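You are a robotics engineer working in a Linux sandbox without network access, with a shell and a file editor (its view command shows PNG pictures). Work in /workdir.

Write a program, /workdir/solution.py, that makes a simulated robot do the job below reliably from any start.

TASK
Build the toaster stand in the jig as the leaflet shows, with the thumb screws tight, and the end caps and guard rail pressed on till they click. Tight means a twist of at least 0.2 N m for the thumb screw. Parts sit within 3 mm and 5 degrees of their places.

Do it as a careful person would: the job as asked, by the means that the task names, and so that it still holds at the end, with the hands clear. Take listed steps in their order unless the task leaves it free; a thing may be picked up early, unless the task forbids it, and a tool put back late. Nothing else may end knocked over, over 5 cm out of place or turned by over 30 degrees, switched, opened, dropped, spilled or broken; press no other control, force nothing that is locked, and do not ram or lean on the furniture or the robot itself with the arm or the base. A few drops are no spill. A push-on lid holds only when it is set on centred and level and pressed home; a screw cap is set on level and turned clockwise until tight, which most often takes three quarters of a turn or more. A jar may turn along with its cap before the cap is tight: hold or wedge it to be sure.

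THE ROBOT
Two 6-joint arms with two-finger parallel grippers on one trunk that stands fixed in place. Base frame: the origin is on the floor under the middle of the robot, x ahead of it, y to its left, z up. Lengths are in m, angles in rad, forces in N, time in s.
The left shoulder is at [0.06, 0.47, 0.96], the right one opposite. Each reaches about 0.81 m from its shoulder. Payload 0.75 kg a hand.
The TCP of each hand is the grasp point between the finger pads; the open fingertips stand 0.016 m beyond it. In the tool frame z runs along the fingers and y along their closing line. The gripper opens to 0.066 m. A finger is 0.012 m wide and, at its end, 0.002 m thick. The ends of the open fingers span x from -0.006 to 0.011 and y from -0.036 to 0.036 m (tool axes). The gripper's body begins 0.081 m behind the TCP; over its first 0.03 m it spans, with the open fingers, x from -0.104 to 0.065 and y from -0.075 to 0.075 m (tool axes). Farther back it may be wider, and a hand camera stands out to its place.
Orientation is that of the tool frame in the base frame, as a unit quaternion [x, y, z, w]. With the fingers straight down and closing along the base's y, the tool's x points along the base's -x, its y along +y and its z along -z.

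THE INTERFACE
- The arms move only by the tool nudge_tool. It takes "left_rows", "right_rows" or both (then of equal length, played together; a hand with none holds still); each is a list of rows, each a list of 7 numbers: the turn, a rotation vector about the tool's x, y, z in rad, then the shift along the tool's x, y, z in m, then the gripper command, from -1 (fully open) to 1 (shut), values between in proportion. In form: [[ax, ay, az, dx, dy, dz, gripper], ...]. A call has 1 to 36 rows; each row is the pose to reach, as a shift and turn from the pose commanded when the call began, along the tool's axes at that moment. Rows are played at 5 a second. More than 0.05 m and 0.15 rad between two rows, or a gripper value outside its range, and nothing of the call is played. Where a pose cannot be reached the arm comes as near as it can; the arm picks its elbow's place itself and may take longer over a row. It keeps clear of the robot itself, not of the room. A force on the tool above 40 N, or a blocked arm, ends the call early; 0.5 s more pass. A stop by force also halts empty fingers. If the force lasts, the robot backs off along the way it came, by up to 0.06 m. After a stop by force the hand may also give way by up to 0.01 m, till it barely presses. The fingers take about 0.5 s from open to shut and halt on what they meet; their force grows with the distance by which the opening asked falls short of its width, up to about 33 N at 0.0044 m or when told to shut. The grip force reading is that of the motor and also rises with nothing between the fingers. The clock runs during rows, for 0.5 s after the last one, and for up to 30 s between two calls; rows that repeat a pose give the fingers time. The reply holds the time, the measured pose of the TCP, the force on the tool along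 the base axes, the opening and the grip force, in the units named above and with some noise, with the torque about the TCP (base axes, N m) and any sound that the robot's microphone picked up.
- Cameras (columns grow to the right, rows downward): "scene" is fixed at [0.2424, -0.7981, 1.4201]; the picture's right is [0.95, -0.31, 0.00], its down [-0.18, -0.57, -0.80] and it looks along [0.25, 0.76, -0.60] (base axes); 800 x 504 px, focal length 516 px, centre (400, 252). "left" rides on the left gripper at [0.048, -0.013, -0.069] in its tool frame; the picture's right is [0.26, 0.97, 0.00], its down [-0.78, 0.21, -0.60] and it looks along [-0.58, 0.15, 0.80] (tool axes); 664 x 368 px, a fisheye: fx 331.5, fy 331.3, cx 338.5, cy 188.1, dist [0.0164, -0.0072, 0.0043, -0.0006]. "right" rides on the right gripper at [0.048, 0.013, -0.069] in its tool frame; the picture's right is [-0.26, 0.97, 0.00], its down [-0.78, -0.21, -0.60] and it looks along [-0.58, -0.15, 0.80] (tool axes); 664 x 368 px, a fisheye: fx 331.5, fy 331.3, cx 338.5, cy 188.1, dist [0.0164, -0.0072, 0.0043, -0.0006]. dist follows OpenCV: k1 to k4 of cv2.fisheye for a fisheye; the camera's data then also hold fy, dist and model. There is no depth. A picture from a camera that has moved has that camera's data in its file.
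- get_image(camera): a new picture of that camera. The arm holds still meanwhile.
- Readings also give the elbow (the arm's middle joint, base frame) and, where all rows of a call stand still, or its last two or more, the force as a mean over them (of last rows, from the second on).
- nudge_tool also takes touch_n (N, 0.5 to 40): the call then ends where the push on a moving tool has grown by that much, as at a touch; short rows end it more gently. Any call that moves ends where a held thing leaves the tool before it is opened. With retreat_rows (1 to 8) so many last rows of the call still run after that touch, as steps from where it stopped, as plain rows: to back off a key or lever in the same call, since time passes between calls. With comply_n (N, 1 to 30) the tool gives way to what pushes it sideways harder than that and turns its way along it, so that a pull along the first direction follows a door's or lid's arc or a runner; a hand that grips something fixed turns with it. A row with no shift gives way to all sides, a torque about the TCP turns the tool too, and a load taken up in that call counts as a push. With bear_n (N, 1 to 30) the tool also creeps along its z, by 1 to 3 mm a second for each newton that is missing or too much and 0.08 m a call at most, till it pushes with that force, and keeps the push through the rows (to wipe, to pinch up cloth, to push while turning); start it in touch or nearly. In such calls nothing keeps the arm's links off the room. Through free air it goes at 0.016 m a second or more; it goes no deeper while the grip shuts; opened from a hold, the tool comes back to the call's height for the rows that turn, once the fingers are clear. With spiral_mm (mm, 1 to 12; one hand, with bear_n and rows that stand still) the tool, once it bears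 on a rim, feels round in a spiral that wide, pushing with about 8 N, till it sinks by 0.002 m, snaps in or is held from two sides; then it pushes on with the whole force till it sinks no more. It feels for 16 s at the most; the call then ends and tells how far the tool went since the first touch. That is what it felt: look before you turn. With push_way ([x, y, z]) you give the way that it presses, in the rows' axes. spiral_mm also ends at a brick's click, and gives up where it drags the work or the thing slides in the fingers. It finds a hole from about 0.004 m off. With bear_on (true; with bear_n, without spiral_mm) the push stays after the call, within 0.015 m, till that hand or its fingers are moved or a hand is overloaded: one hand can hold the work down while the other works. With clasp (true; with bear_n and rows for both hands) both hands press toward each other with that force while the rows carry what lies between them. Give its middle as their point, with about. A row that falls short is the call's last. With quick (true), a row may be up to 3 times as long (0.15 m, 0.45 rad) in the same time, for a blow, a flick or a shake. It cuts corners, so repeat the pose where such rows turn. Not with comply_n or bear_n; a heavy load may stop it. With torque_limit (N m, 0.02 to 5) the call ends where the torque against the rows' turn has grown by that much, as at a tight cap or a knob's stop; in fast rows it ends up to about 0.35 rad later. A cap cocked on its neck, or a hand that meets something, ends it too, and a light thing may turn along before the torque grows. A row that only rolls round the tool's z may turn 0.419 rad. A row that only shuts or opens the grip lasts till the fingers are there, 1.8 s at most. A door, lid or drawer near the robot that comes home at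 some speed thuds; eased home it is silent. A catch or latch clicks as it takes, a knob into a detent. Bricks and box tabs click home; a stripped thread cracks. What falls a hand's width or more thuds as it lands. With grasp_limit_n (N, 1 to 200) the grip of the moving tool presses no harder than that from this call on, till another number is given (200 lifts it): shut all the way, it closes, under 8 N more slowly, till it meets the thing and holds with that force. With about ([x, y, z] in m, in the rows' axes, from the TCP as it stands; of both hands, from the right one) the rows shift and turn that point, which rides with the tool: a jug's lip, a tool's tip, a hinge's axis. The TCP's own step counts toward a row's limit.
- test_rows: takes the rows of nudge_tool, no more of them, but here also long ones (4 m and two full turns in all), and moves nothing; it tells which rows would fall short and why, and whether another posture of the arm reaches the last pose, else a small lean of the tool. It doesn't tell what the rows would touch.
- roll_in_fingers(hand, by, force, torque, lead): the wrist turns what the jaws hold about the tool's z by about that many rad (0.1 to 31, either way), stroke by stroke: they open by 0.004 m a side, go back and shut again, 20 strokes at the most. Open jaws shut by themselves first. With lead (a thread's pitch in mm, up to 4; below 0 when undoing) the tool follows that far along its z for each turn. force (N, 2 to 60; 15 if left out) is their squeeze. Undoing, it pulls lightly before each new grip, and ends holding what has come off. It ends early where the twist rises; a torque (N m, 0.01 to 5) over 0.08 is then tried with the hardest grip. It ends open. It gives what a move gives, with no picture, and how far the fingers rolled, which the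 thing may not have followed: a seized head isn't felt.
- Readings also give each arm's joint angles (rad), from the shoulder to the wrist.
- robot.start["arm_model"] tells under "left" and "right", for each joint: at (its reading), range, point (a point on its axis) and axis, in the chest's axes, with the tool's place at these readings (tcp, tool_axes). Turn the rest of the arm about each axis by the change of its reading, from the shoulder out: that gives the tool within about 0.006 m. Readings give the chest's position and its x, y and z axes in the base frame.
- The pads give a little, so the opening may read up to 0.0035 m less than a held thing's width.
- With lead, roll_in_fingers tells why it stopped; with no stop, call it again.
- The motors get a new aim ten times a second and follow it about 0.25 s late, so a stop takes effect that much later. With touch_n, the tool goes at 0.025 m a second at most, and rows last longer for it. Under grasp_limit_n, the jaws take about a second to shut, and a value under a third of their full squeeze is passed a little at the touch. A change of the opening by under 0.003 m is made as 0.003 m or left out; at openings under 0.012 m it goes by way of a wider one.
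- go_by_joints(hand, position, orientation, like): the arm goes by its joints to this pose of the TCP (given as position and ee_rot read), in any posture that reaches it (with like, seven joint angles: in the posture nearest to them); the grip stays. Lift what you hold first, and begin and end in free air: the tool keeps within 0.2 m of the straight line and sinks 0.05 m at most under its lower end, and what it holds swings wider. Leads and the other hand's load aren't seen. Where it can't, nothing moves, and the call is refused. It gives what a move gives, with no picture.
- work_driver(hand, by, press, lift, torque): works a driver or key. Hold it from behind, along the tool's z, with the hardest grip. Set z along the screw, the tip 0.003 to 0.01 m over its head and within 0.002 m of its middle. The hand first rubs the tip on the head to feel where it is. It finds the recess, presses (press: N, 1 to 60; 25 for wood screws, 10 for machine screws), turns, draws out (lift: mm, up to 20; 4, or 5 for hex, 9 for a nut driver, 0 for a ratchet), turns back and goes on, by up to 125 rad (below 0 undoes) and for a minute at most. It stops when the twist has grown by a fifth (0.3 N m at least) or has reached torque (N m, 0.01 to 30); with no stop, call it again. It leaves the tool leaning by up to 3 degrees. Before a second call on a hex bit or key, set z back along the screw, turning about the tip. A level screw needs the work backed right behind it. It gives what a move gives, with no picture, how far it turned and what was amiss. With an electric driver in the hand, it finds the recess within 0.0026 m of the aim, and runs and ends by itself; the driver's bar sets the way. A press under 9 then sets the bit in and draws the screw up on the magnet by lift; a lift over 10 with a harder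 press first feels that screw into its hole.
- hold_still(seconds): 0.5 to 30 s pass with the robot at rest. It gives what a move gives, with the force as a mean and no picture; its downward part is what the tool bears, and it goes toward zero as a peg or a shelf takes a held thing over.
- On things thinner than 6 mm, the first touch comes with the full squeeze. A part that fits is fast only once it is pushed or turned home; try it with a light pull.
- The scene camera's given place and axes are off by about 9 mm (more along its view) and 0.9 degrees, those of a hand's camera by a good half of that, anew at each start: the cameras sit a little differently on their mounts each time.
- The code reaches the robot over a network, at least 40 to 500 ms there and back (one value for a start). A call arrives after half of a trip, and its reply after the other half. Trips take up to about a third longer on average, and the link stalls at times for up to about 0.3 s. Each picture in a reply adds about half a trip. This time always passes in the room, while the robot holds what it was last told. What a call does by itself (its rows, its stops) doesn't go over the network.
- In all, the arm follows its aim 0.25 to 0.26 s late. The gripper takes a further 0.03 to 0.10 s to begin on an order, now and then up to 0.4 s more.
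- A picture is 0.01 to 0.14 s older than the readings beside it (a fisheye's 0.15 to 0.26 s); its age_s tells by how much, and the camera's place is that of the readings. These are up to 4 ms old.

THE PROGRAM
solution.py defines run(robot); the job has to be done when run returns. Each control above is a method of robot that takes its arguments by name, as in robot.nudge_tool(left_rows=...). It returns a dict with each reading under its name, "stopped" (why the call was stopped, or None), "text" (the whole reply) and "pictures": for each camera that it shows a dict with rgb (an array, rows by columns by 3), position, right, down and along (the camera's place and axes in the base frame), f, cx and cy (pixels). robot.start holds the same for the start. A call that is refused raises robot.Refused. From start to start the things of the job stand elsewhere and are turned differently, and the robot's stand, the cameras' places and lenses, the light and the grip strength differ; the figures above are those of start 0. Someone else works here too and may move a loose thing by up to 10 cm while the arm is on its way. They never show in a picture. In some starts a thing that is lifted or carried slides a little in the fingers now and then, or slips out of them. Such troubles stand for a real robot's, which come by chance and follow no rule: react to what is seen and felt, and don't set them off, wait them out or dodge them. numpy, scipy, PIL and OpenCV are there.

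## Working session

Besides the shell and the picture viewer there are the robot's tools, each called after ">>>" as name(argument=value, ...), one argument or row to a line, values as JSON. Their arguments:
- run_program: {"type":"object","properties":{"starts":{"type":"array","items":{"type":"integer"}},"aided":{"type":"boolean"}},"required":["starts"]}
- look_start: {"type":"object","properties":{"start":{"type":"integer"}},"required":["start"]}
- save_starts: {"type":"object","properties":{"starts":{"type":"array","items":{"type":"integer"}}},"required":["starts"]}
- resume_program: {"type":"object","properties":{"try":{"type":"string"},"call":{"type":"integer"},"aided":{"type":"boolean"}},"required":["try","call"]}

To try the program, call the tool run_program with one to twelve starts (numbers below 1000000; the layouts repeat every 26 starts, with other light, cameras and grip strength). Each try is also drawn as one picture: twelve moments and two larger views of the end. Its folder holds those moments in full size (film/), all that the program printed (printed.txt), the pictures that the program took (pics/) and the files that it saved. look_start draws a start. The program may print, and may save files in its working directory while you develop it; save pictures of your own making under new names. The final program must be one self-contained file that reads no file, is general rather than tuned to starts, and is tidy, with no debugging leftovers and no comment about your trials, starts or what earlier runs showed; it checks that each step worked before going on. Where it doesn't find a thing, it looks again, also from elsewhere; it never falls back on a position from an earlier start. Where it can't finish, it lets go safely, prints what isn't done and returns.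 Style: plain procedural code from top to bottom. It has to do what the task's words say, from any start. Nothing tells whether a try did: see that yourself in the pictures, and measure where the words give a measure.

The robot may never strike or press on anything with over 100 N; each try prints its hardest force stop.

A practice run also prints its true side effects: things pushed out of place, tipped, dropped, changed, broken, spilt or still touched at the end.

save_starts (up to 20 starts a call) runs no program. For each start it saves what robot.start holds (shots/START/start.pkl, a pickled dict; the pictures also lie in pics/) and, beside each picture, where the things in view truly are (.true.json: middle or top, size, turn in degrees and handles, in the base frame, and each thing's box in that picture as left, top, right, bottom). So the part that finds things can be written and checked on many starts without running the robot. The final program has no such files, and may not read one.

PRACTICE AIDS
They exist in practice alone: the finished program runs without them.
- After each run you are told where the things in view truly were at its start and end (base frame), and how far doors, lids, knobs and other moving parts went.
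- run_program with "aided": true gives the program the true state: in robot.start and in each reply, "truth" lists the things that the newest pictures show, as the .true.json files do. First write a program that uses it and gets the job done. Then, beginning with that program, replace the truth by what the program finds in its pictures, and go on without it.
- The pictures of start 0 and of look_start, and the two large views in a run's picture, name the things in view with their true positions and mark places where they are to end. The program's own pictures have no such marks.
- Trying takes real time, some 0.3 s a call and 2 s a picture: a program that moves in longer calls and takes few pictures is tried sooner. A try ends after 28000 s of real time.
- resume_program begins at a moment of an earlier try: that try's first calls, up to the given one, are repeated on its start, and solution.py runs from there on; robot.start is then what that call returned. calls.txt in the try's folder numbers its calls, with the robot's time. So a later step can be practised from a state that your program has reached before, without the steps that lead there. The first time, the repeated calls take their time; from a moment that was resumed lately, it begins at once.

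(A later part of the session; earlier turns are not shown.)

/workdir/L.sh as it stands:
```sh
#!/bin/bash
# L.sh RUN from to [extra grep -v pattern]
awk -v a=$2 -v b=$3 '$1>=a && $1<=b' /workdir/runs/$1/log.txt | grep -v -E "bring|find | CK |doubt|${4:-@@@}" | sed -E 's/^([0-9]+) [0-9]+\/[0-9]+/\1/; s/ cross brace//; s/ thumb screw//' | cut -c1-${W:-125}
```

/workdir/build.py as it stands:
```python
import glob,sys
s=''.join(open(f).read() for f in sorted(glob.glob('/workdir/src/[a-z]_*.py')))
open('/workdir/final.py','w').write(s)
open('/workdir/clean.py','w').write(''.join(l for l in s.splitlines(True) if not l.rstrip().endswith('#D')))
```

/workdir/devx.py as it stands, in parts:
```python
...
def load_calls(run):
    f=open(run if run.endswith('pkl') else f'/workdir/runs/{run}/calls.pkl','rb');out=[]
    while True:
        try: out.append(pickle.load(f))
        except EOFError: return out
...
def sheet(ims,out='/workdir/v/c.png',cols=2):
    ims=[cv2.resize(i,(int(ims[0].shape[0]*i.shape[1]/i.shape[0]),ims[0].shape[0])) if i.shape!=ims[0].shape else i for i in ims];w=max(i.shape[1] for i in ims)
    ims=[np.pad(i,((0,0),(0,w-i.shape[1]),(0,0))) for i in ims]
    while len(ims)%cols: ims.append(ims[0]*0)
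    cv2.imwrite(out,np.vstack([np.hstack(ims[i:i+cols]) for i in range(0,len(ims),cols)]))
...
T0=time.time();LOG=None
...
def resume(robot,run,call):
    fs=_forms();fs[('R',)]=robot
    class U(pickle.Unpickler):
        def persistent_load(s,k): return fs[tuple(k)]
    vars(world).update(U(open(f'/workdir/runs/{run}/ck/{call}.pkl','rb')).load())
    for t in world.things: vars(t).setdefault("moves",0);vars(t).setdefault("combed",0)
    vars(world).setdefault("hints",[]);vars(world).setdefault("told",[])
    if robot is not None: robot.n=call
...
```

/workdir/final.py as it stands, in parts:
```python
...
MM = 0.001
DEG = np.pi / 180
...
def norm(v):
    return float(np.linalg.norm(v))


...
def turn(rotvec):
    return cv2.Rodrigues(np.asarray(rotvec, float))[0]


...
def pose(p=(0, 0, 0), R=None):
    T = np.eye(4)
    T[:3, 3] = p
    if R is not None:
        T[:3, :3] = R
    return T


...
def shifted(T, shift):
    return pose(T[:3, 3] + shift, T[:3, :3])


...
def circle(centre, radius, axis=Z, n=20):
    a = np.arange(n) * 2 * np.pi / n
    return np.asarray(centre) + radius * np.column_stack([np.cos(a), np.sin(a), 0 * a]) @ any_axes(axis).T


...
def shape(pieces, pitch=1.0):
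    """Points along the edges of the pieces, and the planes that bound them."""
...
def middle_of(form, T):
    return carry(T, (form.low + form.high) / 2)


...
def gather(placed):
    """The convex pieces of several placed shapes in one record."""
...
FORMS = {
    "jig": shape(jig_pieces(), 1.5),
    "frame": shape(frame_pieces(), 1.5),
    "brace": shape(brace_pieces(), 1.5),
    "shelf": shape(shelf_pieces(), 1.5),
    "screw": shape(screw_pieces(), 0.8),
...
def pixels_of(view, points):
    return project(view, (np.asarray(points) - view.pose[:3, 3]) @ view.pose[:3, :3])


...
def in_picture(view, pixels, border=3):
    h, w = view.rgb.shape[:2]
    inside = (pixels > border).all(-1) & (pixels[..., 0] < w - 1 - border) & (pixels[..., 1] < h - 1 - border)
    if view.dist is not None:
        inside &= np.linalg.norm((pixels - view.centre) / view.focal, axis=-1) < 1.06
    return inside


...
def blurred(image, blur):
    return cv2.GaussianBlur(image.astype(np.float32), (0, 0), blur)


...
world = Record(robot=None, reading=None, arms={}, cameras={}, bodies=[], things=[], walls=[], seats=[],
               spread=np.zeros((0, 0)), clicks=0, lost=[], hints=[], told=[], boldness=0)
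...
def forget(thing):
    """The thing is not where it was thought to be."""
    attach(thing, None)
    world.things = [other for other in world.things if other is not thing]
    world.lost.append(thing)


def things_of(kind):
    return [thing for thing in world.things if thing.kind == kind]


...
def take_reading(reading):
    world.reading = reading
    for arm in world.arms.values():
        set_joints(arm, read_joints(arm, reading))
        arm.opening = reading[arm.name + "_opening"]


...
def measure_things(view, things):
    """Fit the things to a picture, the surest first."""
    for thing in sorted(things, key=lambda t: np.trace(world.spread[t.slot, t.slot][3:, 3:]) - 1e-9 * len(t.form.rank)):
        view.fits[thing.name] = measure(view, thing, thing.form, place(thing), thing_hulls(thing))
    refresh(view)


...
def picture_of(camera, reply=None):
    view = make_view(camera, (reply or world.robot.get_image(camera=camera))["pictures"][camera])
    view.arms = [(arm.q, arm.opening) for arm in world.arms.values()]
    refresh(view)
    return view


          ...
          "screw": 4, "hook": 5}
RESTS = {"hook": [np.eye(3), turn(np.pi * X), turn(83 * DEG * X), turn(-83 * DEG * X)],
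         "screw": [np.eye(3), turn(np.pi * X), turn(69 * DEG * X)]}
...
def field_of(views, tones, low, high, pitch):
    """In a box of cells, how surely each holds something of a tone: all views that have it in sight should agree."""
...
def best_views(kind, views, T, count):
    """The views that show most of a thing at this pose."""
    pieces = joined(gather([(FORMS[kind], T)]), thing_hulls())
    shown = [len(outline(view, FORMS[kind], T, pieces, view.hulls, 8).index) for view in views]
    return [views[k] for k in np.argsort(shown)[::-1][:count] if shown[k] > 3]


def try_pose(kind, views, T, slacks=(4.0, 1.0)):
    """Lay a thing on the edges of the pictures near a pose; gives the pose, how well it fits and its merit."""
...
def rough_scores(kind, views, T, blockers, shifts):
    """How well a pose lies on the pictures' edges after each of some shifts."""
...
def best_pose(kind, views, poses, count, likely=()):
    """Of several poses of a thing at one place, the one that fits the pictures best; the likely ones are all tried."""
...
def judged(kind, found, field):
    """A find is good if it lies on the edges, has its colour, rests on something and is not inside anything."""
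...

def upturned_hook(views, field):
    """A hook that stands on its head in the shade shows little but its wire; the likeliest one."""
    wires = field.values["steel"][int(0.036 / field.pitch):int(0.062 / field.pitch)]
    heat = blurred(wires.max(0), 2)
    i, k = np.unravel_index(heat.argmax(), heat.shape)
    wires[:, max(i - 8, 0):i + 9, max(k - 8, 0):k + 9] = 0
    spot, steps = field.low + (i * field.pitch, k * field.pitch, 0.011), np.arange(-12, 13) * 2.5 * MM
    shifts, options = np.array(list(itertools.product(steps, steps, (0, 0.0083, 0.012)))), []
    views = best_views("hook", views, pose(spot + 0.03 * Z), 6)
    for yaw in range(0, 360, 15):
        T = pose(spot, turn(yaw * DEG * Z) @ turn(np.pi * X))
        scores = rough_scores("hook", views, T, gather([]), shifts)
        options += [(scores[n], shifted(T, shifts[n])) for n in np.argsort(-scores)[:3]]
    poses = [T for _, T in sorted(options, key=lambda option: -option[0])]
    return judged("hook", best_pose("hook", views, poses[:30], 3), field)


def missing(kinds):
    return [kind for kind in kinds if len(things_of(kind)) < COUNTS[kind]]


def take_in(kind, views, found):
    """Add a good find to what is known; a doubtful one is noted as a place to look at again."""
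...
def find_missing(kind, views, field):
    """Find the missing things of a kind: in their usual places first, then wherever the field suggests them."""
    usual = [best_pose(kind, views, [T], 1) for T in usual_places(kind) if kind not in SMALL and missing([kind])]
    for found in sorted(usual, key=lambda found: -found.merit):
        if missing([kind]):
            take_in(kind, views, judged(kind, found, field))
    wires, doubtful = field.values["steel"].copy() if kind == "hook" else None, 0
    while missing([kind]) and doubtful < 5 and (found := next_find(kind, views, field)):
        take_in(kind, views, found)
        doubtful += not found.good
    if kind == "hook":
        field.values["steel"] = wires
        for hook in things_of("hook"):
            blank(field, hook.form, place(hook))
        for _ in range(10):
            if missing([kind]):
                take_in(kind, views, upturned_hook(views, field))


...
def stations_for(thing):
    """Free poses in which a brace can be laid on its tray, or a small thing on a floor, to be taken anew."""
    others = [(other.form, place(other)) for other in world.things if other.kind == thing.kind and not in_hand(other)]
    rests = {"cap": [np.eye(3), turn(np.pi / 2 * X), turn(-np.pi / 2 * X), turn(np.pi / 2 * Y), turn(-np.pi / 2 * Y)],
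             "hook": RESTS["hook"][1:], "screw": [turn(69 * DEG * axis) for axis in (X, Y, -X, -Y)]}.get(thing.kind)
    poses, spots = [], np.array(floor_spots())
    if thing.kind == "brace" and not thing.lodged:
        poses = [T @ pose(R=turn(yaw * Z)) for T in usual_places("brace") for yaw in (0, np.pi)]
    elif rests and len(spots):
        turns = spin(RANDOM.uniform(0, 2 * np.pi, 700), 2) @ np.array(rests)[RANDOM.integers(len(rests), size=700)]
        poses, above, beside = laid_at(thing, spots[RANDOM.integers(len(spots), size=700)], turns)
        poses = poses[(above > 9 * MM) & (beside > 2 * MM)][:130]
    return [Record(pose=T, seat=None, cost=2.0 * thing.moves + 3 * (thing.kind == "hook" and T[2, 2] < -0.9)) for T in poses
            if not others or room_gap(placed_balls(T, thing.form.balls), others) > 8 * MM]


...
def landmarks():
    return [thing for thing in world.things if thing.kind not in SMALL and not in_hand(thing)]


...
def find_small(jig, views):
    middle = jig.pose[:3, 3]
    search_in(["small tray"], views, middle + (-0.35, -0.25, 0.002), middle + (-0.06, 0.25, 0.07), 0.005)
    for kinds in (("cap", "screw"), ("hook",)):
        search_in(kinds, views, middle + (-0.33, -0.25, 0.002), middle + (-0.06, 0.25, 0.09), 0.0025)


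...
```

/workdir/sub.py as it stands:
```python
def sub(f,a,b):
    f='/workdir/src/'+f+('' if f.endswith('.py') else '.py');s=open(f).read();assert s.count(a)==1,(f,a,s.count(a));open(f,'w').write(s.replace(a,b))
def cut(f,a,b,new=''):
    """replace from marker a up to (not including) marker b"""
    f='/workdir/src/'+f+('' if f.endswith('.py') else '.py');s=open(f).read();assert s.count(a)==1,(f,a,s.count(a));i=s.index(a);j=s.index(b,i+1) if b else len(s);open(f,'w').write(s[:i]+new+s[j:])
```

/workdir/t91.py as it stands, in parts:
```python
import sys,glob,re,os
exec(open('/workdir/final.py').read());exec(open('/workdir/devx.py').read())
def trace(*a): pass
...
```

```bash
cd /workdir && cat > t93.py <<'E'
# t93.py RUN ck a b x y z : crops round a world point in pictures a..b (world from ck, moved by readings + landmarks)
import sys
exec(open('/workdir/final.py').read());exec(open('/workdir/devx.py').read())
def trace(*a): pass
run,ck,a,b=sys.argv[1],*map(int,sys.argv[2:5]);P=np.array(list(map(float,sys.argv[5:8])))*MM
resume(None,run,ck);C=load_calls(run);ims=[]
for i in range(a,b+1):
    k,kw,r=C[i]
    if k!='get_image': take_reading(r);continue
    v=picture_of(kw['camera'],r);measure_things(v,landmarks())
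    u,w=pixels_of(v,P)
    if not in_picture(v,np.array([u,w])) or (P-v.pose[:3,3])@v.pose[:3,2]<0.02: continue
    R=int(np.clip(0.06/norm(P-v.pose[:3,3])*v.focal[0],30,150));sc=150/R
    im=cv2.resize((255*(v.rgb[:,:,::-1]/255.)**.75).astype(np.uint8),None,fx=sc,fy=sc,interpolation=cv2.INTER_CUBIC)
    im=np.pad(im,((300,300),(300,300),(0,0)));x,y=int(u*sc)+300,int(w*sc)+300
    im=im[y-150:y+150,x-150:x+150].copy();cv2.putText(im,f'{i} {v.camera} {norm(P-v.pose[:3,3]):.2f}',(5,16),0,.5,(255,0,255),2);cv2.circle(im,(150,150),3,(0,0,255),1);ims.append(im)
sheet(ims[:18],cols=6)
E
python t93.py 044_start165 69 10 69 402 -38 756; cp v/c.png v/a.png; python t93.py 044_start165 1303 1304 1360 402 -38 756
```

```text
(no output)
```

View /workdir/v/a.png

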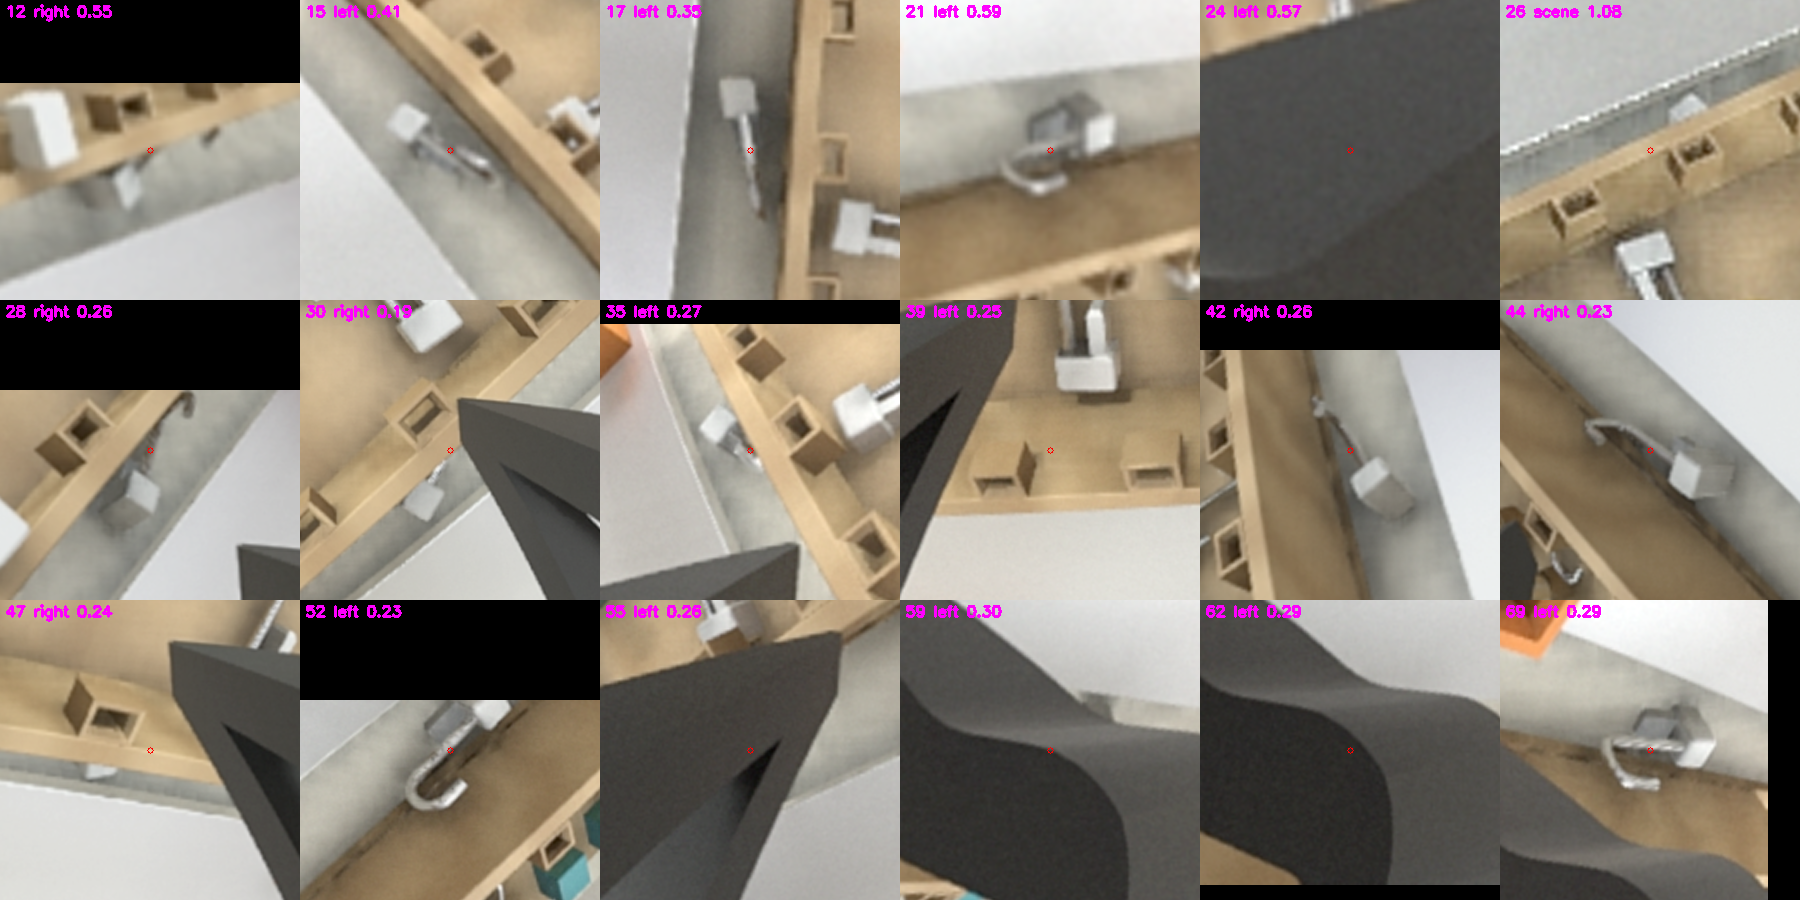

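View /workdir/v/c.png

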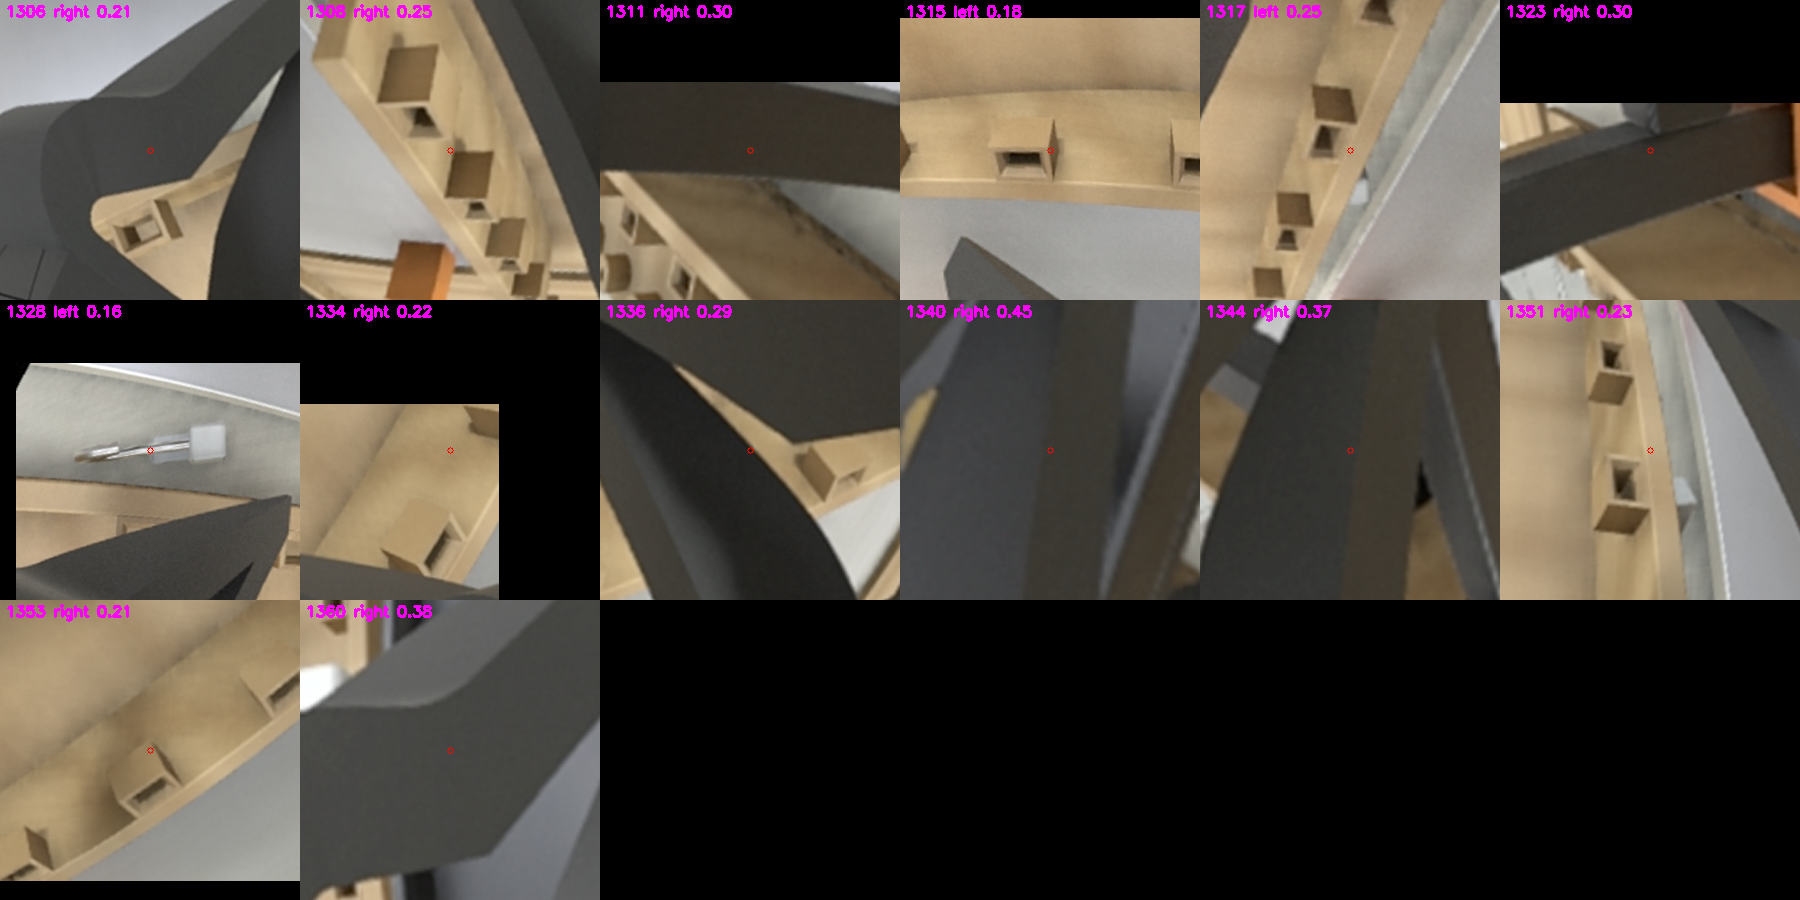

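```bash
cd /workdir && grep -E "find hook|PLAN|CK" runs/044_start165/log.txt | sed -E 's/^([0-9]+) [0-9]+\/[0-9]+/\1/' | awk '($1<72)' | cut -c1-120 | head -70; grep -n '"hook"' src/b_forms.py -A4 | head -20
```

```text
40 find hook * [351.2 -170.2 755.0] tilt 84.3 fit 0.81 hue 0.70 n 287
40 find hook * [337.7 -18.5 756.7] tilt 90.1 fit 0.78 hue 0.70 n 346
40 find hook * [362.0 -138.5 785.6] tilt 2.72 fit 0.79 hue 0.69 n 276
40 find hook * [378.9 117.8 756.7] tilt 105.7 fit 0.77 hue 0.78 n 418
40 find hook - [494.8 -212.3 773.8] tilt 175.0 fit 0.34 hue 0.54 n 229
40 find hook - [336.1 -175.2 774.5] tilt 82.8 fit 0.51 hue 0.53 n 312
40 find hook - [494.0 136.9 780.7] tilt 177.3 fit 0.49 hue 0.52 n 269
40 find hook - [284.6 216.5 803.2] tilt 39.2 fit 0.26 hue 0.52 n 177
40 find hook - [460.6 -198.9 750.9] tilt 85.7 fit 0.49 hue 0.44 n 149
40 find hook - [342.1 -158.2 775.5] tilt 171.0 fit 0.50 hue 0.10 n 199
40 find hook - [311.4 -31.6 766.3] tilt 172.0 fit 0.59 hue 0.10 n 125
40 find hook - [345.0 -175.6 780.0] tilt 173.2 fit 0.45 hue 0.12 n 243
40 find hook - [464.1 158.7 781.6] tilt 167.7 fit 0.61 hue 0.12 n 116
40 find hook - [341.3 142.7 765.5] tilt 171.2 fit 0.47 hue 0.53 n 255
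40 find hook - [392.7 140.6 777.7] tilt 174.0 fit 0.40 hue 0.32 n 355
40 find hook - [464.3 175.1 778.3] tilt 175.3 fit 0.58 hue 0.09 n 147
40 find hook - [290.5 59.3 766.6] tilt 174.9 fit 0.55 hue 0.30 n 118
40 find hook - [254.6 21.3 773.8] tilt 168.7 fit 0.43 hue 0.53 n 197
40 find hook - [438.3 -190.5 767.2] tilt 175.0 fit 0.54 hue 0.19 n 216
56 find hook - [459.1 127.0 753.9] tilt 82.3 fit 0.37 hue 0.63 n 266
56 find hook - [493.0 -214.9 770.5] tilt 173.7 fit 0.38 hue 0.55 n 283
56 find hook - [458.7 -209.6 770.9] tilt 104.9 fit 0.43 hue 0.61 n 339
56 find hook - [253.2 -42.0 748.1] tilt 83.7 fit 0.47 hue 0.76 n 235
56 find hook - [366.3 -148.2 764.7] tilt 91.8 fit 0.45 hue 0.41 n 294
56 find hook - [437.6 -192.1 768.2] tilt 174.5 fit 0.50 hue 0.28 n 307
56 find hook - [251.5 153.3 776.7] tilt 171.4 fit 0.31 hue 0.53 n 305
56 find hook - [288.4 113.4 766.7] tilt 173.2 fit 0.54 hue 0.17 n 124
56 find hook - [253.6 157.6 780.2] tilt 166.7 fit 0.34 hue 0.54 n 308
56 find hook - [296.6 -14.5 779.0] tilt 164.7 fit 0.50 hue 0.29 n 184
56 find hook - [444.6 111.4 771.8] tilt 171.5 fit 0.52 hue 0.35 n 310
56 find hook - [387.8 77.7 763.6] tilt 173.6 fit 0.39 hue 0.47 n 297
56 find hook - [262.3 25.5 778.2] tilt 173.2 fit 0.40 hue 0.49 n 267
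56 find hook - [251.4 91.8 770.4] tilt 174.8 fit 0.41 hue 0.41 n 313
56 find hook - [290.6 59.7 765.1] tilt 176.7 fit 0.48 hue 0.28 n 202
56 CK draw_shelf
56 PLAN draw 1.97 l t0 az169 m9 [-97   3  22] -> l t0 az169 m9 [-97   3  22]  0
69 CK brace
69 PLAN none
69 CK cap
69 PLAN none
69 CK screw
69 PLAN none
69 CK hook
69 PLAN none
7:SMALL = ("cap", "screw", "hook")
8-POST_X, FRAME_Y = 102.5, 140
9-SOCKETS = np.array([(x * POST_X, y * FRAME_Y, 30) for x in SIDES for y in SIDES]) * MM
10-BRACE_X = (60, 0, -60)
11-SCREW_X = 45
--
125:    "hook": shape(hook_pieces(), 0.8),
126-    "frame tray": shape(frame_tray_pieces(), 2),
127-    "shelf tray": shape(shelf_tray_pieces(), 2),
128-    "small tray": shape(small_tray_pieces(), 2),
129-    "stand": shape([box(0, 0, 180, 600, 0, 840, "plain")] + [box(60, y * 470, 75, 75, 840, 1000, "plain") for y in SIDES]),
```

```bash
cd /workdir && grep -E "find hook|PLAN|CK" runs/044_start165/log.txt | sed -E 's/^([0-9]+) [0-9]+\/[0-9]+/\1/' | awk '($1>69 && $1<150)' | grep -E "PLAN|CK|\*|\[(39|40|41)[0-9.]* -[2-5][0-9]\." | cut -c1-120 | head -30; grep -n "def hook_pieces" -A12 src/b_forms.py; sed -n 147,200p devx.py; grep -n "def small_tray_pieces" -A12 src/b_forms.py
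```

```text
100 find hook - [392.9 -24.5 762.5] tilt 12.2 fit 0.59 hue 0.25 n 75
120 find hook - [406.8 -50.9 767.0] tilt 177.7 fit 0.50 hue 0.49 n 83
127 find hook - [403.3 -39.5 770.9] tilt 168.8 fit 0.41 hue 0.33 n 325
127 CK frame
127 PLAN frame 7 direct 3.94 r t90 az-92 m9 [ 62   3 162] -> r t90 az90 m9 [ 62   3 162] left side frame 0
138 CK frame
138 PLAN frame 7 direct 3.46 r t90 az-92 m5 [ 62   6 163] -> r t90 az90 m9 [ 62   6 163] left side frame 0
142 CK hover
71:def hook_pieces():
72-    """The tab hangs from the origin; the wire is on the side of -x."""
73-    bend = [(-21 + 10 * np.cos(a), 0, -32 - 10 * np.sin(a)) for a in np.linspace(0, np.pi, 7)]
74-    return [box(-5, 0, 9.6, 6.9, 0, 13, "white"), box(0, 0, 2.7, 5.1, -16.5, 0, "white"),
75-            *wire([(-11, 0, 0), *bend, (-31, 0, -24)], 1.5)]
76-
77-
78-def frame_tray_pieces():
79-    pieces = [box(0, 30.5, 150, 134.5, 0, 8.3, "wood")]
80-    for x in SIDES:
81-        pieces += [box(x * POST_X, y, 14, 14, 8.3, 28, "wood") for y in (-9, -74)]
82-        pieces.append(box(x * 80, 98, 4, 55, 8.3, 16.5, "wood"))
83-    return pieces
            if not move_parts(kind,free if kind=="hook" else free[:1]):
                trace('FAILED',free[0].name);print('FAILED',free[0].name);skip.append(free[0].name)
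                for arm in world.arms.values():
                    if arm.held:
                        try: set_aside(arm)
                        except Trouble as t:
                            trace('set aside',t)
                            if arm.held: return
                if kind in('frame','shelf'): return
                if kind=='hook': break
    return True
_CALLS={}
def replay(run,ck,upto,kind=None,fit=True):
    """offline: resume checkpoint, replay readings, gather views (landmarks fitted)"""
    resume(None,run,ck)
    if run not in _CALLS: _CALLS.clear();_CALLS[run]=load_calls(run)
    C=_CALLS[run];views={}
    for i in range(ck+1,upto+1):
        k,kw,r=C[i]
        if k=='get_image':
            v=picture_of(kw['camera'],r);views[i]=v
            if fit: measure_things(v,[t for t in landmarks() if t.kind!=kind or t.done])
        else: take_reading(r)
    return views
91:def small_tray_pieces():
92-    pieces = [box(32, 0, 55, 175, 0, 8.3, "wood"), box(81.5, 0, 4, 125, 8.3, 58.5, "wood")]
93-    pieces += [box(71.2, k * POCKET_PITCH, 6.3, 8.5, 44.5, 58.5, "wood") for k in range(-2, 3)]
94-    return pieces + [rod((0, 153 - 46.3 * k, 8.3), (0, 153 - 46.3 * k, 22.7), 10, "wood") for k in range(4)]
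95-
96-
97-def finger_pieces(side):
98-    """One finger in the tool's axes, with its tip at y = 0."""
99-    sections = [(16, -0.3, 9.4, 0, 2.1), (-37, -18.6, 19.8, 5.3, 24), (-41, -20, 26, 5.7, 26),
100-                (-50, -23, 29.5, 6, 28), (-81, -25, 24, 6, 34)]
101-    rings = [oblong((a + b) / 2, side * (c + d) / 2, (b - a) / 2, (d - c) / 2, z) for z, a, b, c, d in sections]
102-    return [loft(a, b, "plain") for a, b in zip(rings, rings[1:])]
103-
```

```bash
cd /workdir && cat > t94.py <<'E'
# t94.py RUN ck a b x y z: field near a point
import sys
exec(open('/workdir/final.py').read());exec(open('/workdir/devx.py').read())
def trace(*a): print(*map(_f,a))
run,ck,a,b=sys.argv[1],*map(int,sys.argv[2:5]);P=np.array(list(map(float,sys.argv[5:8])))*MM
resume(None,run,ck);C=load_calls(run);V={}
for i in range(a,b+1):
    k,kw,r=C[i]
    if k!='get_image': take_reading(r);continue
    V[i]=picture_of(kw['camera'],r)
ks=sorted(V);print(ks)
wide=[V[k] for k in ks if k<27];close=[V[k] for k in ks if k>=27];views=close+wide[:10]
m=things_of('jig')[0].pose[:3,3]
low,high=m+(-0.33,-0.25,0.002),m+(-0.06,0.25,0.09)
f=field_of(views,['steel','white'],low,high,0.0025)
ims=[]
for tone in ('white','steel'):
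    for z0,z1 in ((0,4),(4,8),(8,14),(14,25)):
        im=cv2.applyColorMap((f.values[tone][z0:z1].max(0)*255).astype(np.uint8),cv2.COLORMAP_INFERNO);im=cv2.resize(im,None,fx=3,fy=3,interpolation=cv2.INTER_NEAREST)
        u=((P-low)/0.0025*3).astype(int);cv2.circle(im,(u[1],u[0]),45,(0,255,0),1);cv2.putText(im,f'{tone} {z0*2.5}-{z1*2.5}',(5,16),0,.5,(255,255,255),1);ims.append(im)
sheet(ims,cols=3)
for yaw in range(0,360,30):
    T=pose(P,turn(yaw*DEG*Z)@turn(83.4*DEG*Y));T[:3,3]+=P-middle_of(FORMS['hook'],T)
    vs=best_views('hook',views,T,4);r=try_pose('hook',vs,T,(6,4,1));print(yaw,round(r.fit,2),r.count,middle_of(FORMS['hook'],r.pose)*1000,r.pose[2,:3], judged('hook',r,Record(low=f.low,pitch=f.pitch,values={k:v.copy() for k,v in f.values.items()})).good,r.hue)
E
python t94.py 044_start165 56 1 56 402 -38 756
```

```text
[3, 5, 7, 9, 12, 15, 17, 19, 21, 24, 26, 28, 30, 32, 35, 37, 39, 42, 44, 47, 50, 52, 55]
0 0.45 230 [400.935 -42.073 750.246] [-0.996  0.069  0.053] False 0.60466427
30 0.45 213 [403.04  -39.549 747.825] [-0.962  0.014  0.272] False 0.5696893
60 0.44 390 [402.711 -37.307 752.124] [-0.967 -0.11   0.23 ] False 0.62967926
90 0.53 329 [396.555 -30.253 750.077] [-0.949 -0.142  0.28 ] False 0.31144914
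120 0.57 354 [402.847 -25.283 758.969] [-0.996  0.093 -0.004] False 0.4560937
150 0.49 315 [406.1   -34.947 751.948] [-0.923 -0.253  0.291] False 0.16359274
180 0.42 269 [401.908 -40.928 753.267] [-0.963 -0.226 -0.149] False 0.13872011
210 0.46 308 [406.247 -37.71  752.56 ] [-0.991 -0.023  0.134] False 0.16006687
240 0.78 312 [402.972 -37.377 757.187] [-0.987  0.007  0.161] True 0.48543167
270 0.78 308 [402.934 -37.401 757.105] [-0.986  0.01   0.165] True 0.4866767
300 0.81 318 [402.932 -37.487 756.928] [-0.986  0.001  0.167] True 0.47450018
330 0.39 254 [407.165 -33.798 757.312] [-0.99   0.134 -0.042] False 0.5903607
```

View /workdir/v/c.png

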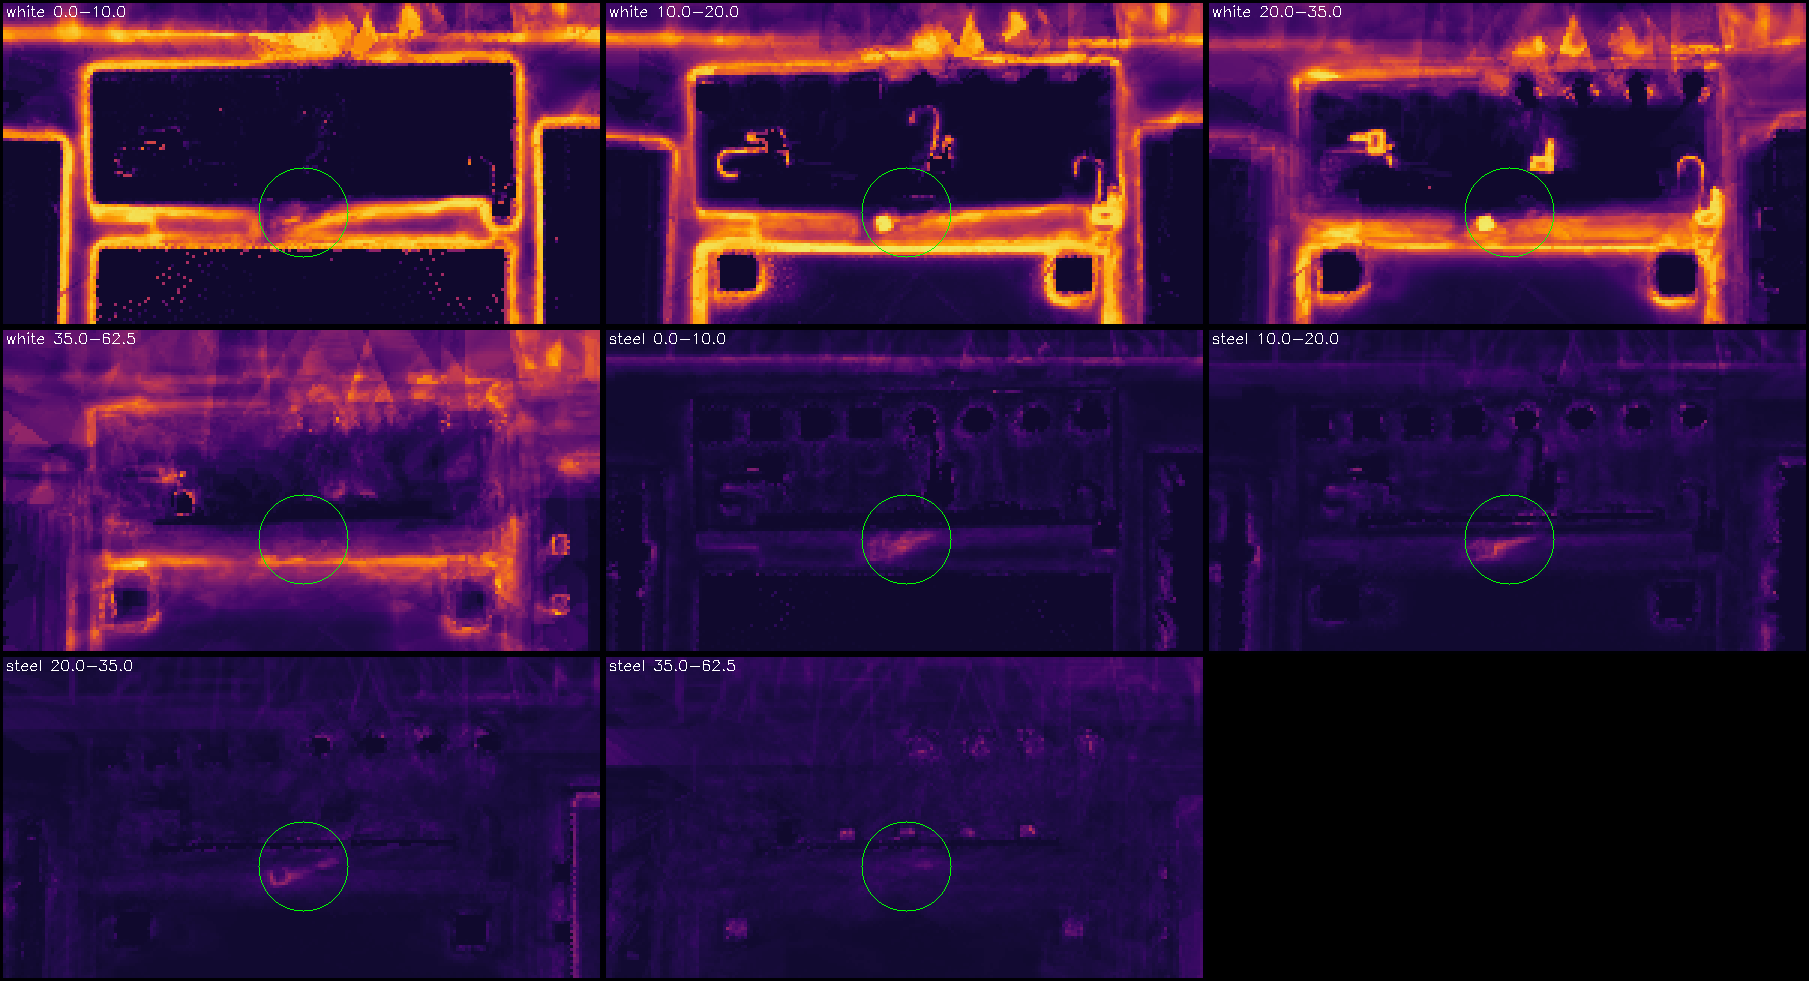

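```bash
cd /workdir && python - <<'E'
exec(open('sub.py').read())
cut('i_find','def upturned_hook(','def missing(kinds)','''def hook_by_edges(views, field, low, high, rests):
    """A hook in the shade or on a pale ground shows little but its edges; the likeliest one that reaches these heights."""
    edges = field.values["steel"][int(low / field.pitch):int(high / field.pitch)]
    i, k = np.unravel_index(blurred(edges.max(0), 2).argmax(), edges.shape[1:])
    edges[:, max(i - 8, 0):i + 9, max(k - 8, 0):k + 9] = 0
    spot, steps = field.low + (i * field.pitch, k * field.pitch, -2 * MM), np.arange(-12, 13) * 2.5 * MM
    shifts, options = np.array(list(itertools.product(steps, steps, (0, 0.0083, 0.012)))), []
    views = best_views("hook", views, pose(spot + 0.7 * high * Z), 6)
    for R in (turn(yaw * DEG * Z) @ rest for rest in rests for yaw in range(0, 360, 15)):
        corners = FORMS["hook"].corners @ R.T
        T = pose(spot - corners.min(0) - np.ptp(corners, axis=0) * (0.5, 0.5, 0), R)
        scores = rough_scores("hook", views, T, gather([]), shifts)
        options += [(scores[n], shifted(T, shifts[n])) for n in np.argsort(-scores)[:3]]
    poses = [T for _, T in sorted(options, key=lambda option: -option[0])]
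    return judged("hook", best_pose("hook", views, poses[:30], 3), field)


''')
sub('i_find','''        for _ in range(10):
            if missing([kind]):
                take_in(kind, views, upturned_hook(views, field))''','''        for way in [(0.005, 0.036, RESTS[kind][2:]), *[(0.036, 0.062, RESTS[kind][1:2])] * 2] * 5:
            if missing([kind]):
                take_in(kind, views, hook_by_edges(views, field, *way))''')
sub('i_find','turn(83 * DEG * X), turn(-83 * DEG * X)],','turn(83 * DEG * X), turn(-83 * DEG * X), turn(81 * DEG * Y)],')
sub('j_grasp','RESTS["hook"][1:],','RESTS["hook"][1:4],')
E
grep -n "def cut" -A8 sub.py; python build.py; sed -n '/^def hook_by_edges/,/^def take_in/p' final.py | tail -12
cat > t95.py <<'E'
# t95.py RUN ck last keep: redo the small search with only `keep` hooks known
import sys
exec(open('/workdir/final.py').read());exec(open('/workdir/devx.py').read())
def trace(*a): print('%.0f'%(time.time()-T0),*map(_f,a))
run,ck,b,keep=sys.argv[1],*map(int,sys.argv[2:5])
resume(None,run,ck);C=load_calls(run);V={}
for i in range(1,b+1):
    k,kw,r=C[i]
    if k!='get_image': take_reading(r);continue
    V[i]=picture_of(kw['camera'],r)
ks=sorted(V);s=[k for k in ks if V[k].camera=='scene'][0]
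wide=[V[k] for k in ks if k<=s];close=[V[k] for k in ks if k>s]
for t in things_of('hook')[keep:]: forget(t)
world.lost=[]
find_small(things_of('jig')[0],close+wide[:10])
E
python t95.py 044_start165 56 40 0
```

```text
3:def cut(f,a,b,new=''):
4-    """replace from marker a up to (not including) marker b"""
5-    f='/workdir/src/'+f+('' if f.endswith('.py') else '.py');s=open(f).read();assert s.count(a)==1,(f,a,s.count(a));i=s.index(a);j=s.index(b,i+1) if b else len(s);open(f,'w').write(s[:i]+new+s[j:])
        T = pose(spot - corners.min(0) - np.ptp(corners, axis=0) * (0.5, 0.5, 0), R)
        scores = rough_scores("hook", views, T, gather([]), shifts)
        options += [(scores[n], shifted(T, shifts[n])) for n in np.argsort(-scores)[:3]]
    poses = [T for _, T in sorted(options, key=lambda option: -option[0])]
    return judged("hook", best_pose("hook", views, poses[:30], 3), field)


def missing(kinds):
    return [kind for kind in kinds if len(things_of(kind)) < COUNTS[kind]]


def take_in(kind, views, found):
4 find hook * [351.2 -170.2 754.8] tilt 84.3 fit 0.80 hue 0.70 n 282
6 find hook * [337.8 -18.6 756.4] tilt 88.5 fit 0.80 hue 0.71 n 349
7 find hook * [361.8 -138.5 785.5] tilt 2.68 fit 0.81 hue 0.67 n 291
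8 find hook * [378.9 118.1 755.6] tilt 104.8 fit 0.79 hue 0.77 n 421
9 find hook - [351.1 -170.1 754.6] tilt 84.3 fit 0.88 hue 0.10 n 282
10 find hook - [464.7 -210.6 761.7] tilt 85.5 fit 0.40 hue 0.50 n 207
11 find hook - [287.0 211.8 802.6] tilt 37.5 fit 0.34 hue 0.47 n 203
12 find hook - [487.7 133.4 777.9] tilt 170.2 fit 0.41 hue 0.63 n 210
13 find hook - [487.2 134.6 757.6] tilt 75.1 fit 0.45 hue 0.31 n 125
15 find hook - [366.8 -210.9 745.2] tilt 85.6 fit 0.47 hue 0.71 n 122
15 find hook - [345.2 -175.4 774.0] tilt 168.2 fit 0.53 hue 0.10 n 219
17 find hook - [324.9 -29.7 775.1] tilt 166.4 fit 0.63 hue 0.11 n 171
19 find hook * [403.0 -38.3 756.9] tilt 80.5 fit 0.75 hue 0.47 n 214
```

```bash
cd /workdir && grep -E "find hook \*" runs/044_start161/log.txt | sed -E 's/^([0-9]+) [0-9]+\/[0-9]+/\1/' | cut -c1-120; W=150 ./L.sh 044_start161 1034 1262 "sink|wiggled| view |held|where|seen|before.*\(0.[89]" | head -70
```

```text
40 find hook * [353.2 -146.5 754.7] tilt 83.9 fit 0.85 hue 0.70 n 357
40 find hook * [356.2 5.9 755.7] tilt 83.9 fit 0.86 hue 0.65 n 340
40 find hook * [394.1 -180.7 763.4] tilt 128.2 fit 0.64 hue 0.51 n 333
56 find hook * [287.5 120.6 761.1] tilt 39.1 fit 0.87 hue 0.69 n 293
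115 find hook * [313.6 141.2 755.9] tilt 78.8 fit 0.69 hue 0.65 n 350
1115 find hook * [397.5 -182.2 759.2] tilt 64.3 fit 0.66 hue 0.62 n 422
1201 find hook * [313.7 141.4 757.0] tilt 80.2 fit 0.76 hue 0.58 n 539
1250 find hook * [398.8 -183.7 761.7] tilt 71.1 fit 0.70 hue 0.62 n 375
1625 find hook * [738.3 -201.4 756.5] tilt 79.1 fit 0.71 hue 0.49 n 213
1034 PLAN hook 27 direct 2.68 r t29 az112 m9 [-4  0 22] -> r t10 az1 m9 [-4  0 22] hook 2 0
1037 before hook 27 (0.28 109) 
1048 PLAN hook 23 stop 7.43 r t34 az15 m9 [-5 15 17] -> r t33 az51 m9 [-5 15 17]  0
1052 before hook 23 (0.77 105) 
1054 shut 18.8 of 19.2
1055 lifted 18.8
1058 PLAN hook 23 stop 7.63 r t35 az14 m5 [-5 16 19] -> r t33 az36 m5 [-5 16 19]  0
1066 put down (0.80 78) 
1066 PLAN hook 23 direct 5.41 l t34 az37 m9 [-5 12 15] -> l t50 az-90 m9 [-5 12 15] hook 4 0
1069 before hook 23 (0.78 96) 
1071 before hook 23 (0.77 95) 
1074 shut 18.9 of 19.2
1075 lifted 18.9
1076 PLAN hook 23 direct 2.33 l t35 az37 m5 [-5 12 17] -> l t49 az-89 m9 [-5 12 17] hook 4 0
1097 PLAN hook 25 hand over 7.54 r t21 az-18 m9 [ -9   0 -43] -> l t36 az-122 m9 [-5  7 20]  0
1099 before hook 25 (0.59 151) 
1101 before hook 25 (0.53 171) 
1115 PLAN hook 30 direct 6.67 r t7 az-41 m5 [-23   0 -31] -> r t60 az-0 m9 [-23   0 -31] hook 2 0
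1118 before hook 30 (0.71 43) 
1120 before hook 30 (0.78 80) 
1124 shut 0.80 of 3.00
1126 TROUBLE the fingers have missed it
1137 PLAN hook 24 stop 8.95 r t6 az72 m9 [ 3 14 -2] -> r t7 az108 m9 [ 3 14 -2]  0
1143 before hook 24 (0.79 239) 
1145 shut 28.8 of 29.5
1146 lifted 28.8
1147 PLAN hook 24 stop 7.70 r t6 az73 m5 [ 4 14 -1] -> r t7 az61 m9 [ 4 14 -1]  0
1154 put down (0.87 197) 
1154 PLAN hook 24 direct 4.80 l t35 az-95 m9 [-5  8 20] -> l t50 az-90 m9 [-5  8 20] hook 3 0
1162 shut 18.8 of 19.2
1163 lifted 18.8
1164 PLAN hook 24 direct 3.37 l t35 az-95 m5 [-5  7 20] -> l t48 az-91 m9 [-5  7 20] hook 3 0
1185 PLAN hook 28 hand over 11.20 l t35 az3 m3 [-18   0   5] -> r t5 az101 m9 [-5  3 20]  1
1187 before hook 28 (0.59 131) 
1189 before hook 28 (0.54 193) 
1201 PLAN hook 31 direct 6.12 l t6 az-148 m5 [-25   0 -33] -> l t75 az-0 m9 [-25   0 -33] hook 5 1
1203 before hook 31 (0.77 134) 
1205 before hook 31 (0.70 150) 
1207 shut 2.90 of 3.00
1208 lifted 2.90
1209 PLAN hook 31 direct 2.91 l t6 az-151 m5 [-27   0 -34] -> l t75 az-1 m9 [-27   0 -34] hook 5 0
1230 PLAN none
1250 PLAN hook 32 direct 5.79 r t19 az-34 m9 [-23   0 -31] -> r t60 az-0 m9 [-23   0 -31] hook 1 0
1259 shut 2.90 of 3.00
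1260 lifted 2.90
1261 PLAN hook 32 direct 3.40 r t19 az-36 m5 [-24   0 -32] -> r t60 az-0 m9 [-24   0 -32] hook 2 0
```

```bash
cd /workdir && grep -E "!!" runs/044_start161/log.txt | cut -c1-150; grep -E "find screw \*|PLAN screw|PLAN cap" runs/044_start161/log.txt | sed -E 's/^([0-9]+) [0-9]+\/[0-9]+/\1/' | cut -c1-130; python t93.py 044_start161 56 27 56 288 118 760; cp v/c.png v/a.png
```

```text
851 2503/219 !! nudge_tool None (heard: snap)
909 2678/227 !! nudge_tool None (heard: snap)
933 2739/230 !! nudge_tool None (heard: snap)
987 2866/238 !! nudge_tool None (heard: snap)
1030 3002/243 !! nudge_tool None (heard: snap)
40 find screw * [382.0 115.6 760.4] tilt 72.6 fit 0.77 hue 0.71 n 205
40 find screw * [313.5 -26.6 771.6] tilt 2.54 fit 0.85 hue 0.73 n 175
40 find screw * [313.4 19.0 771.4] tilt 1.46 fit 0.81 hue 0.70 n 156
56 find screw * [266.0 77.8 748.0] tilt 60.6 fit 0.70 hue 0.56 n 147
364 PLAN screw 21 direct 0.66 r t50 az108 m9 [ 3 -1 27] -> r t50 az75 m9 [ 3 -1 27] back right thumb screw 0
376 PLAN screw 21 direct 0.47 r t50 az110 m5 [ 3 -1 27] -> r t53 az74 m9 [ 3 -1 27] back right thumb screw 0
453 PLAN screw 22 direct 0.75 l t39 az-122 m9 [ 3  5 24] -> l t40 az-60 m9 [ 3  5 24] back left thumb screw 0
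465 PLAN screw 22 direct 0.54 l t39 az-122 m5 [ 3  5 25] -> l t38 az-59 m9 [ 3  5 25] back left thumb screw 0
549 PLAN screw 20 direct 3.04 r t34 az23 m5 [-1  4 31] -> r t40 az90 m9 [-1  4 31] front right thumb screw 0
559 PLAN screw 20 direct 0.95 r t34 az25 m5 [-1  4 32] -> r t38 az90 m9 [-1  4 32] front right thumb screw 0
648 PLAN screw 26 direct 2.51 l t13 az-69 m5 [ 2  7 29] -> l t60 az-90 m9 [ 2  7 29] front left thumb screw 0
662 find screw * [285.5 91.2 755.9] tilt 100.4 fit 0.83 hue 0.62 n 208
662 PLAN screw 29 hand over 6.73 r t23 az96 m5 [ 6 25 21] -> l t22 az-136 m9 [ 0  0 28]  0
671 PLAN screw 29 hand over 6.26 r t23 az96 m5 [ 5 24 21] -> l t35 az-114 m9 [-3 -5 25]  0
685 PLAN screw 29 direct 0.37 l t33 az-111 m5 [-3 -6 25] -> l t30 az-75 m9 [-3 -6 25] front left thumb screw 0
831 PLAN cap 17 direct 2.86 r t40 az-47 m9 [ 9  0 16] -> r t40 az0 m9 [ 9  0 16] back right end cap 0
839 PLAN cap 17 direct 2.26 r t40 az-47 m5 [ 9  0 17] -> r t37 az1 m9 [ 9  0 17] back right end cap 0
855 PLAN cap 16 stop 4.93 l t30 az-88 m9 [ 8  0 18] -> l t30 az-90 m9 [ 8  0 18] front left end cap 0
863 PLAN cap 16 stop 4.05 l t30 az-87 m5 [ 7  0 19] -> l t30 az-91 m9 [ 7  0 19] front left end cap 0
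882 PLAN cap 16 direct 2.41 l t61 az1 m9 [ 0  5 17] -> l t60 az-0 m9 [ 0  5 17] back left end cap 0
893 PLAN cap 16 direct 2.68 l t61 az1 m5 [ 0  5 18] -> l t63 az-0 m9 [ 0  5 18] back left end cap 0
913 PLAN cap 19 direct 2.23 r t1 az-22 m9 [ 3  0 21] -> r t0 az79 m9 [ 3  0 21] front right end cap 0
921 PLAN cap 19 direct 1.90 r t1 az-46 m5 [ 3  0 21] -> r t2 az98 m9 [ 3  0 21] front right end cap 0
937 PLAN cap 18 stop 4.13 r t1 az-14 m9 [ 3  0 21] -> r t0 az0 m9 [ 3  0 21]  0
947 PLAN cap 18 stop 4.34 r t0 az-13 m5 [ 2  0 20] -> r t3 az-140 m5 [ 2  0 20]  0
955 PLAN cap 18 direct 4.15 l t21 az-46 m9 [ 0 -7 19] -> l t20 az0 m9 [ 0 -7 19] front left end cap 0
970 PLAN cap 18 direct 1.71 l t21 az-44 m5 [ 0 -6 20] -> l t22 az1 m9 [ 0 -6 20] front left end cap 0
```

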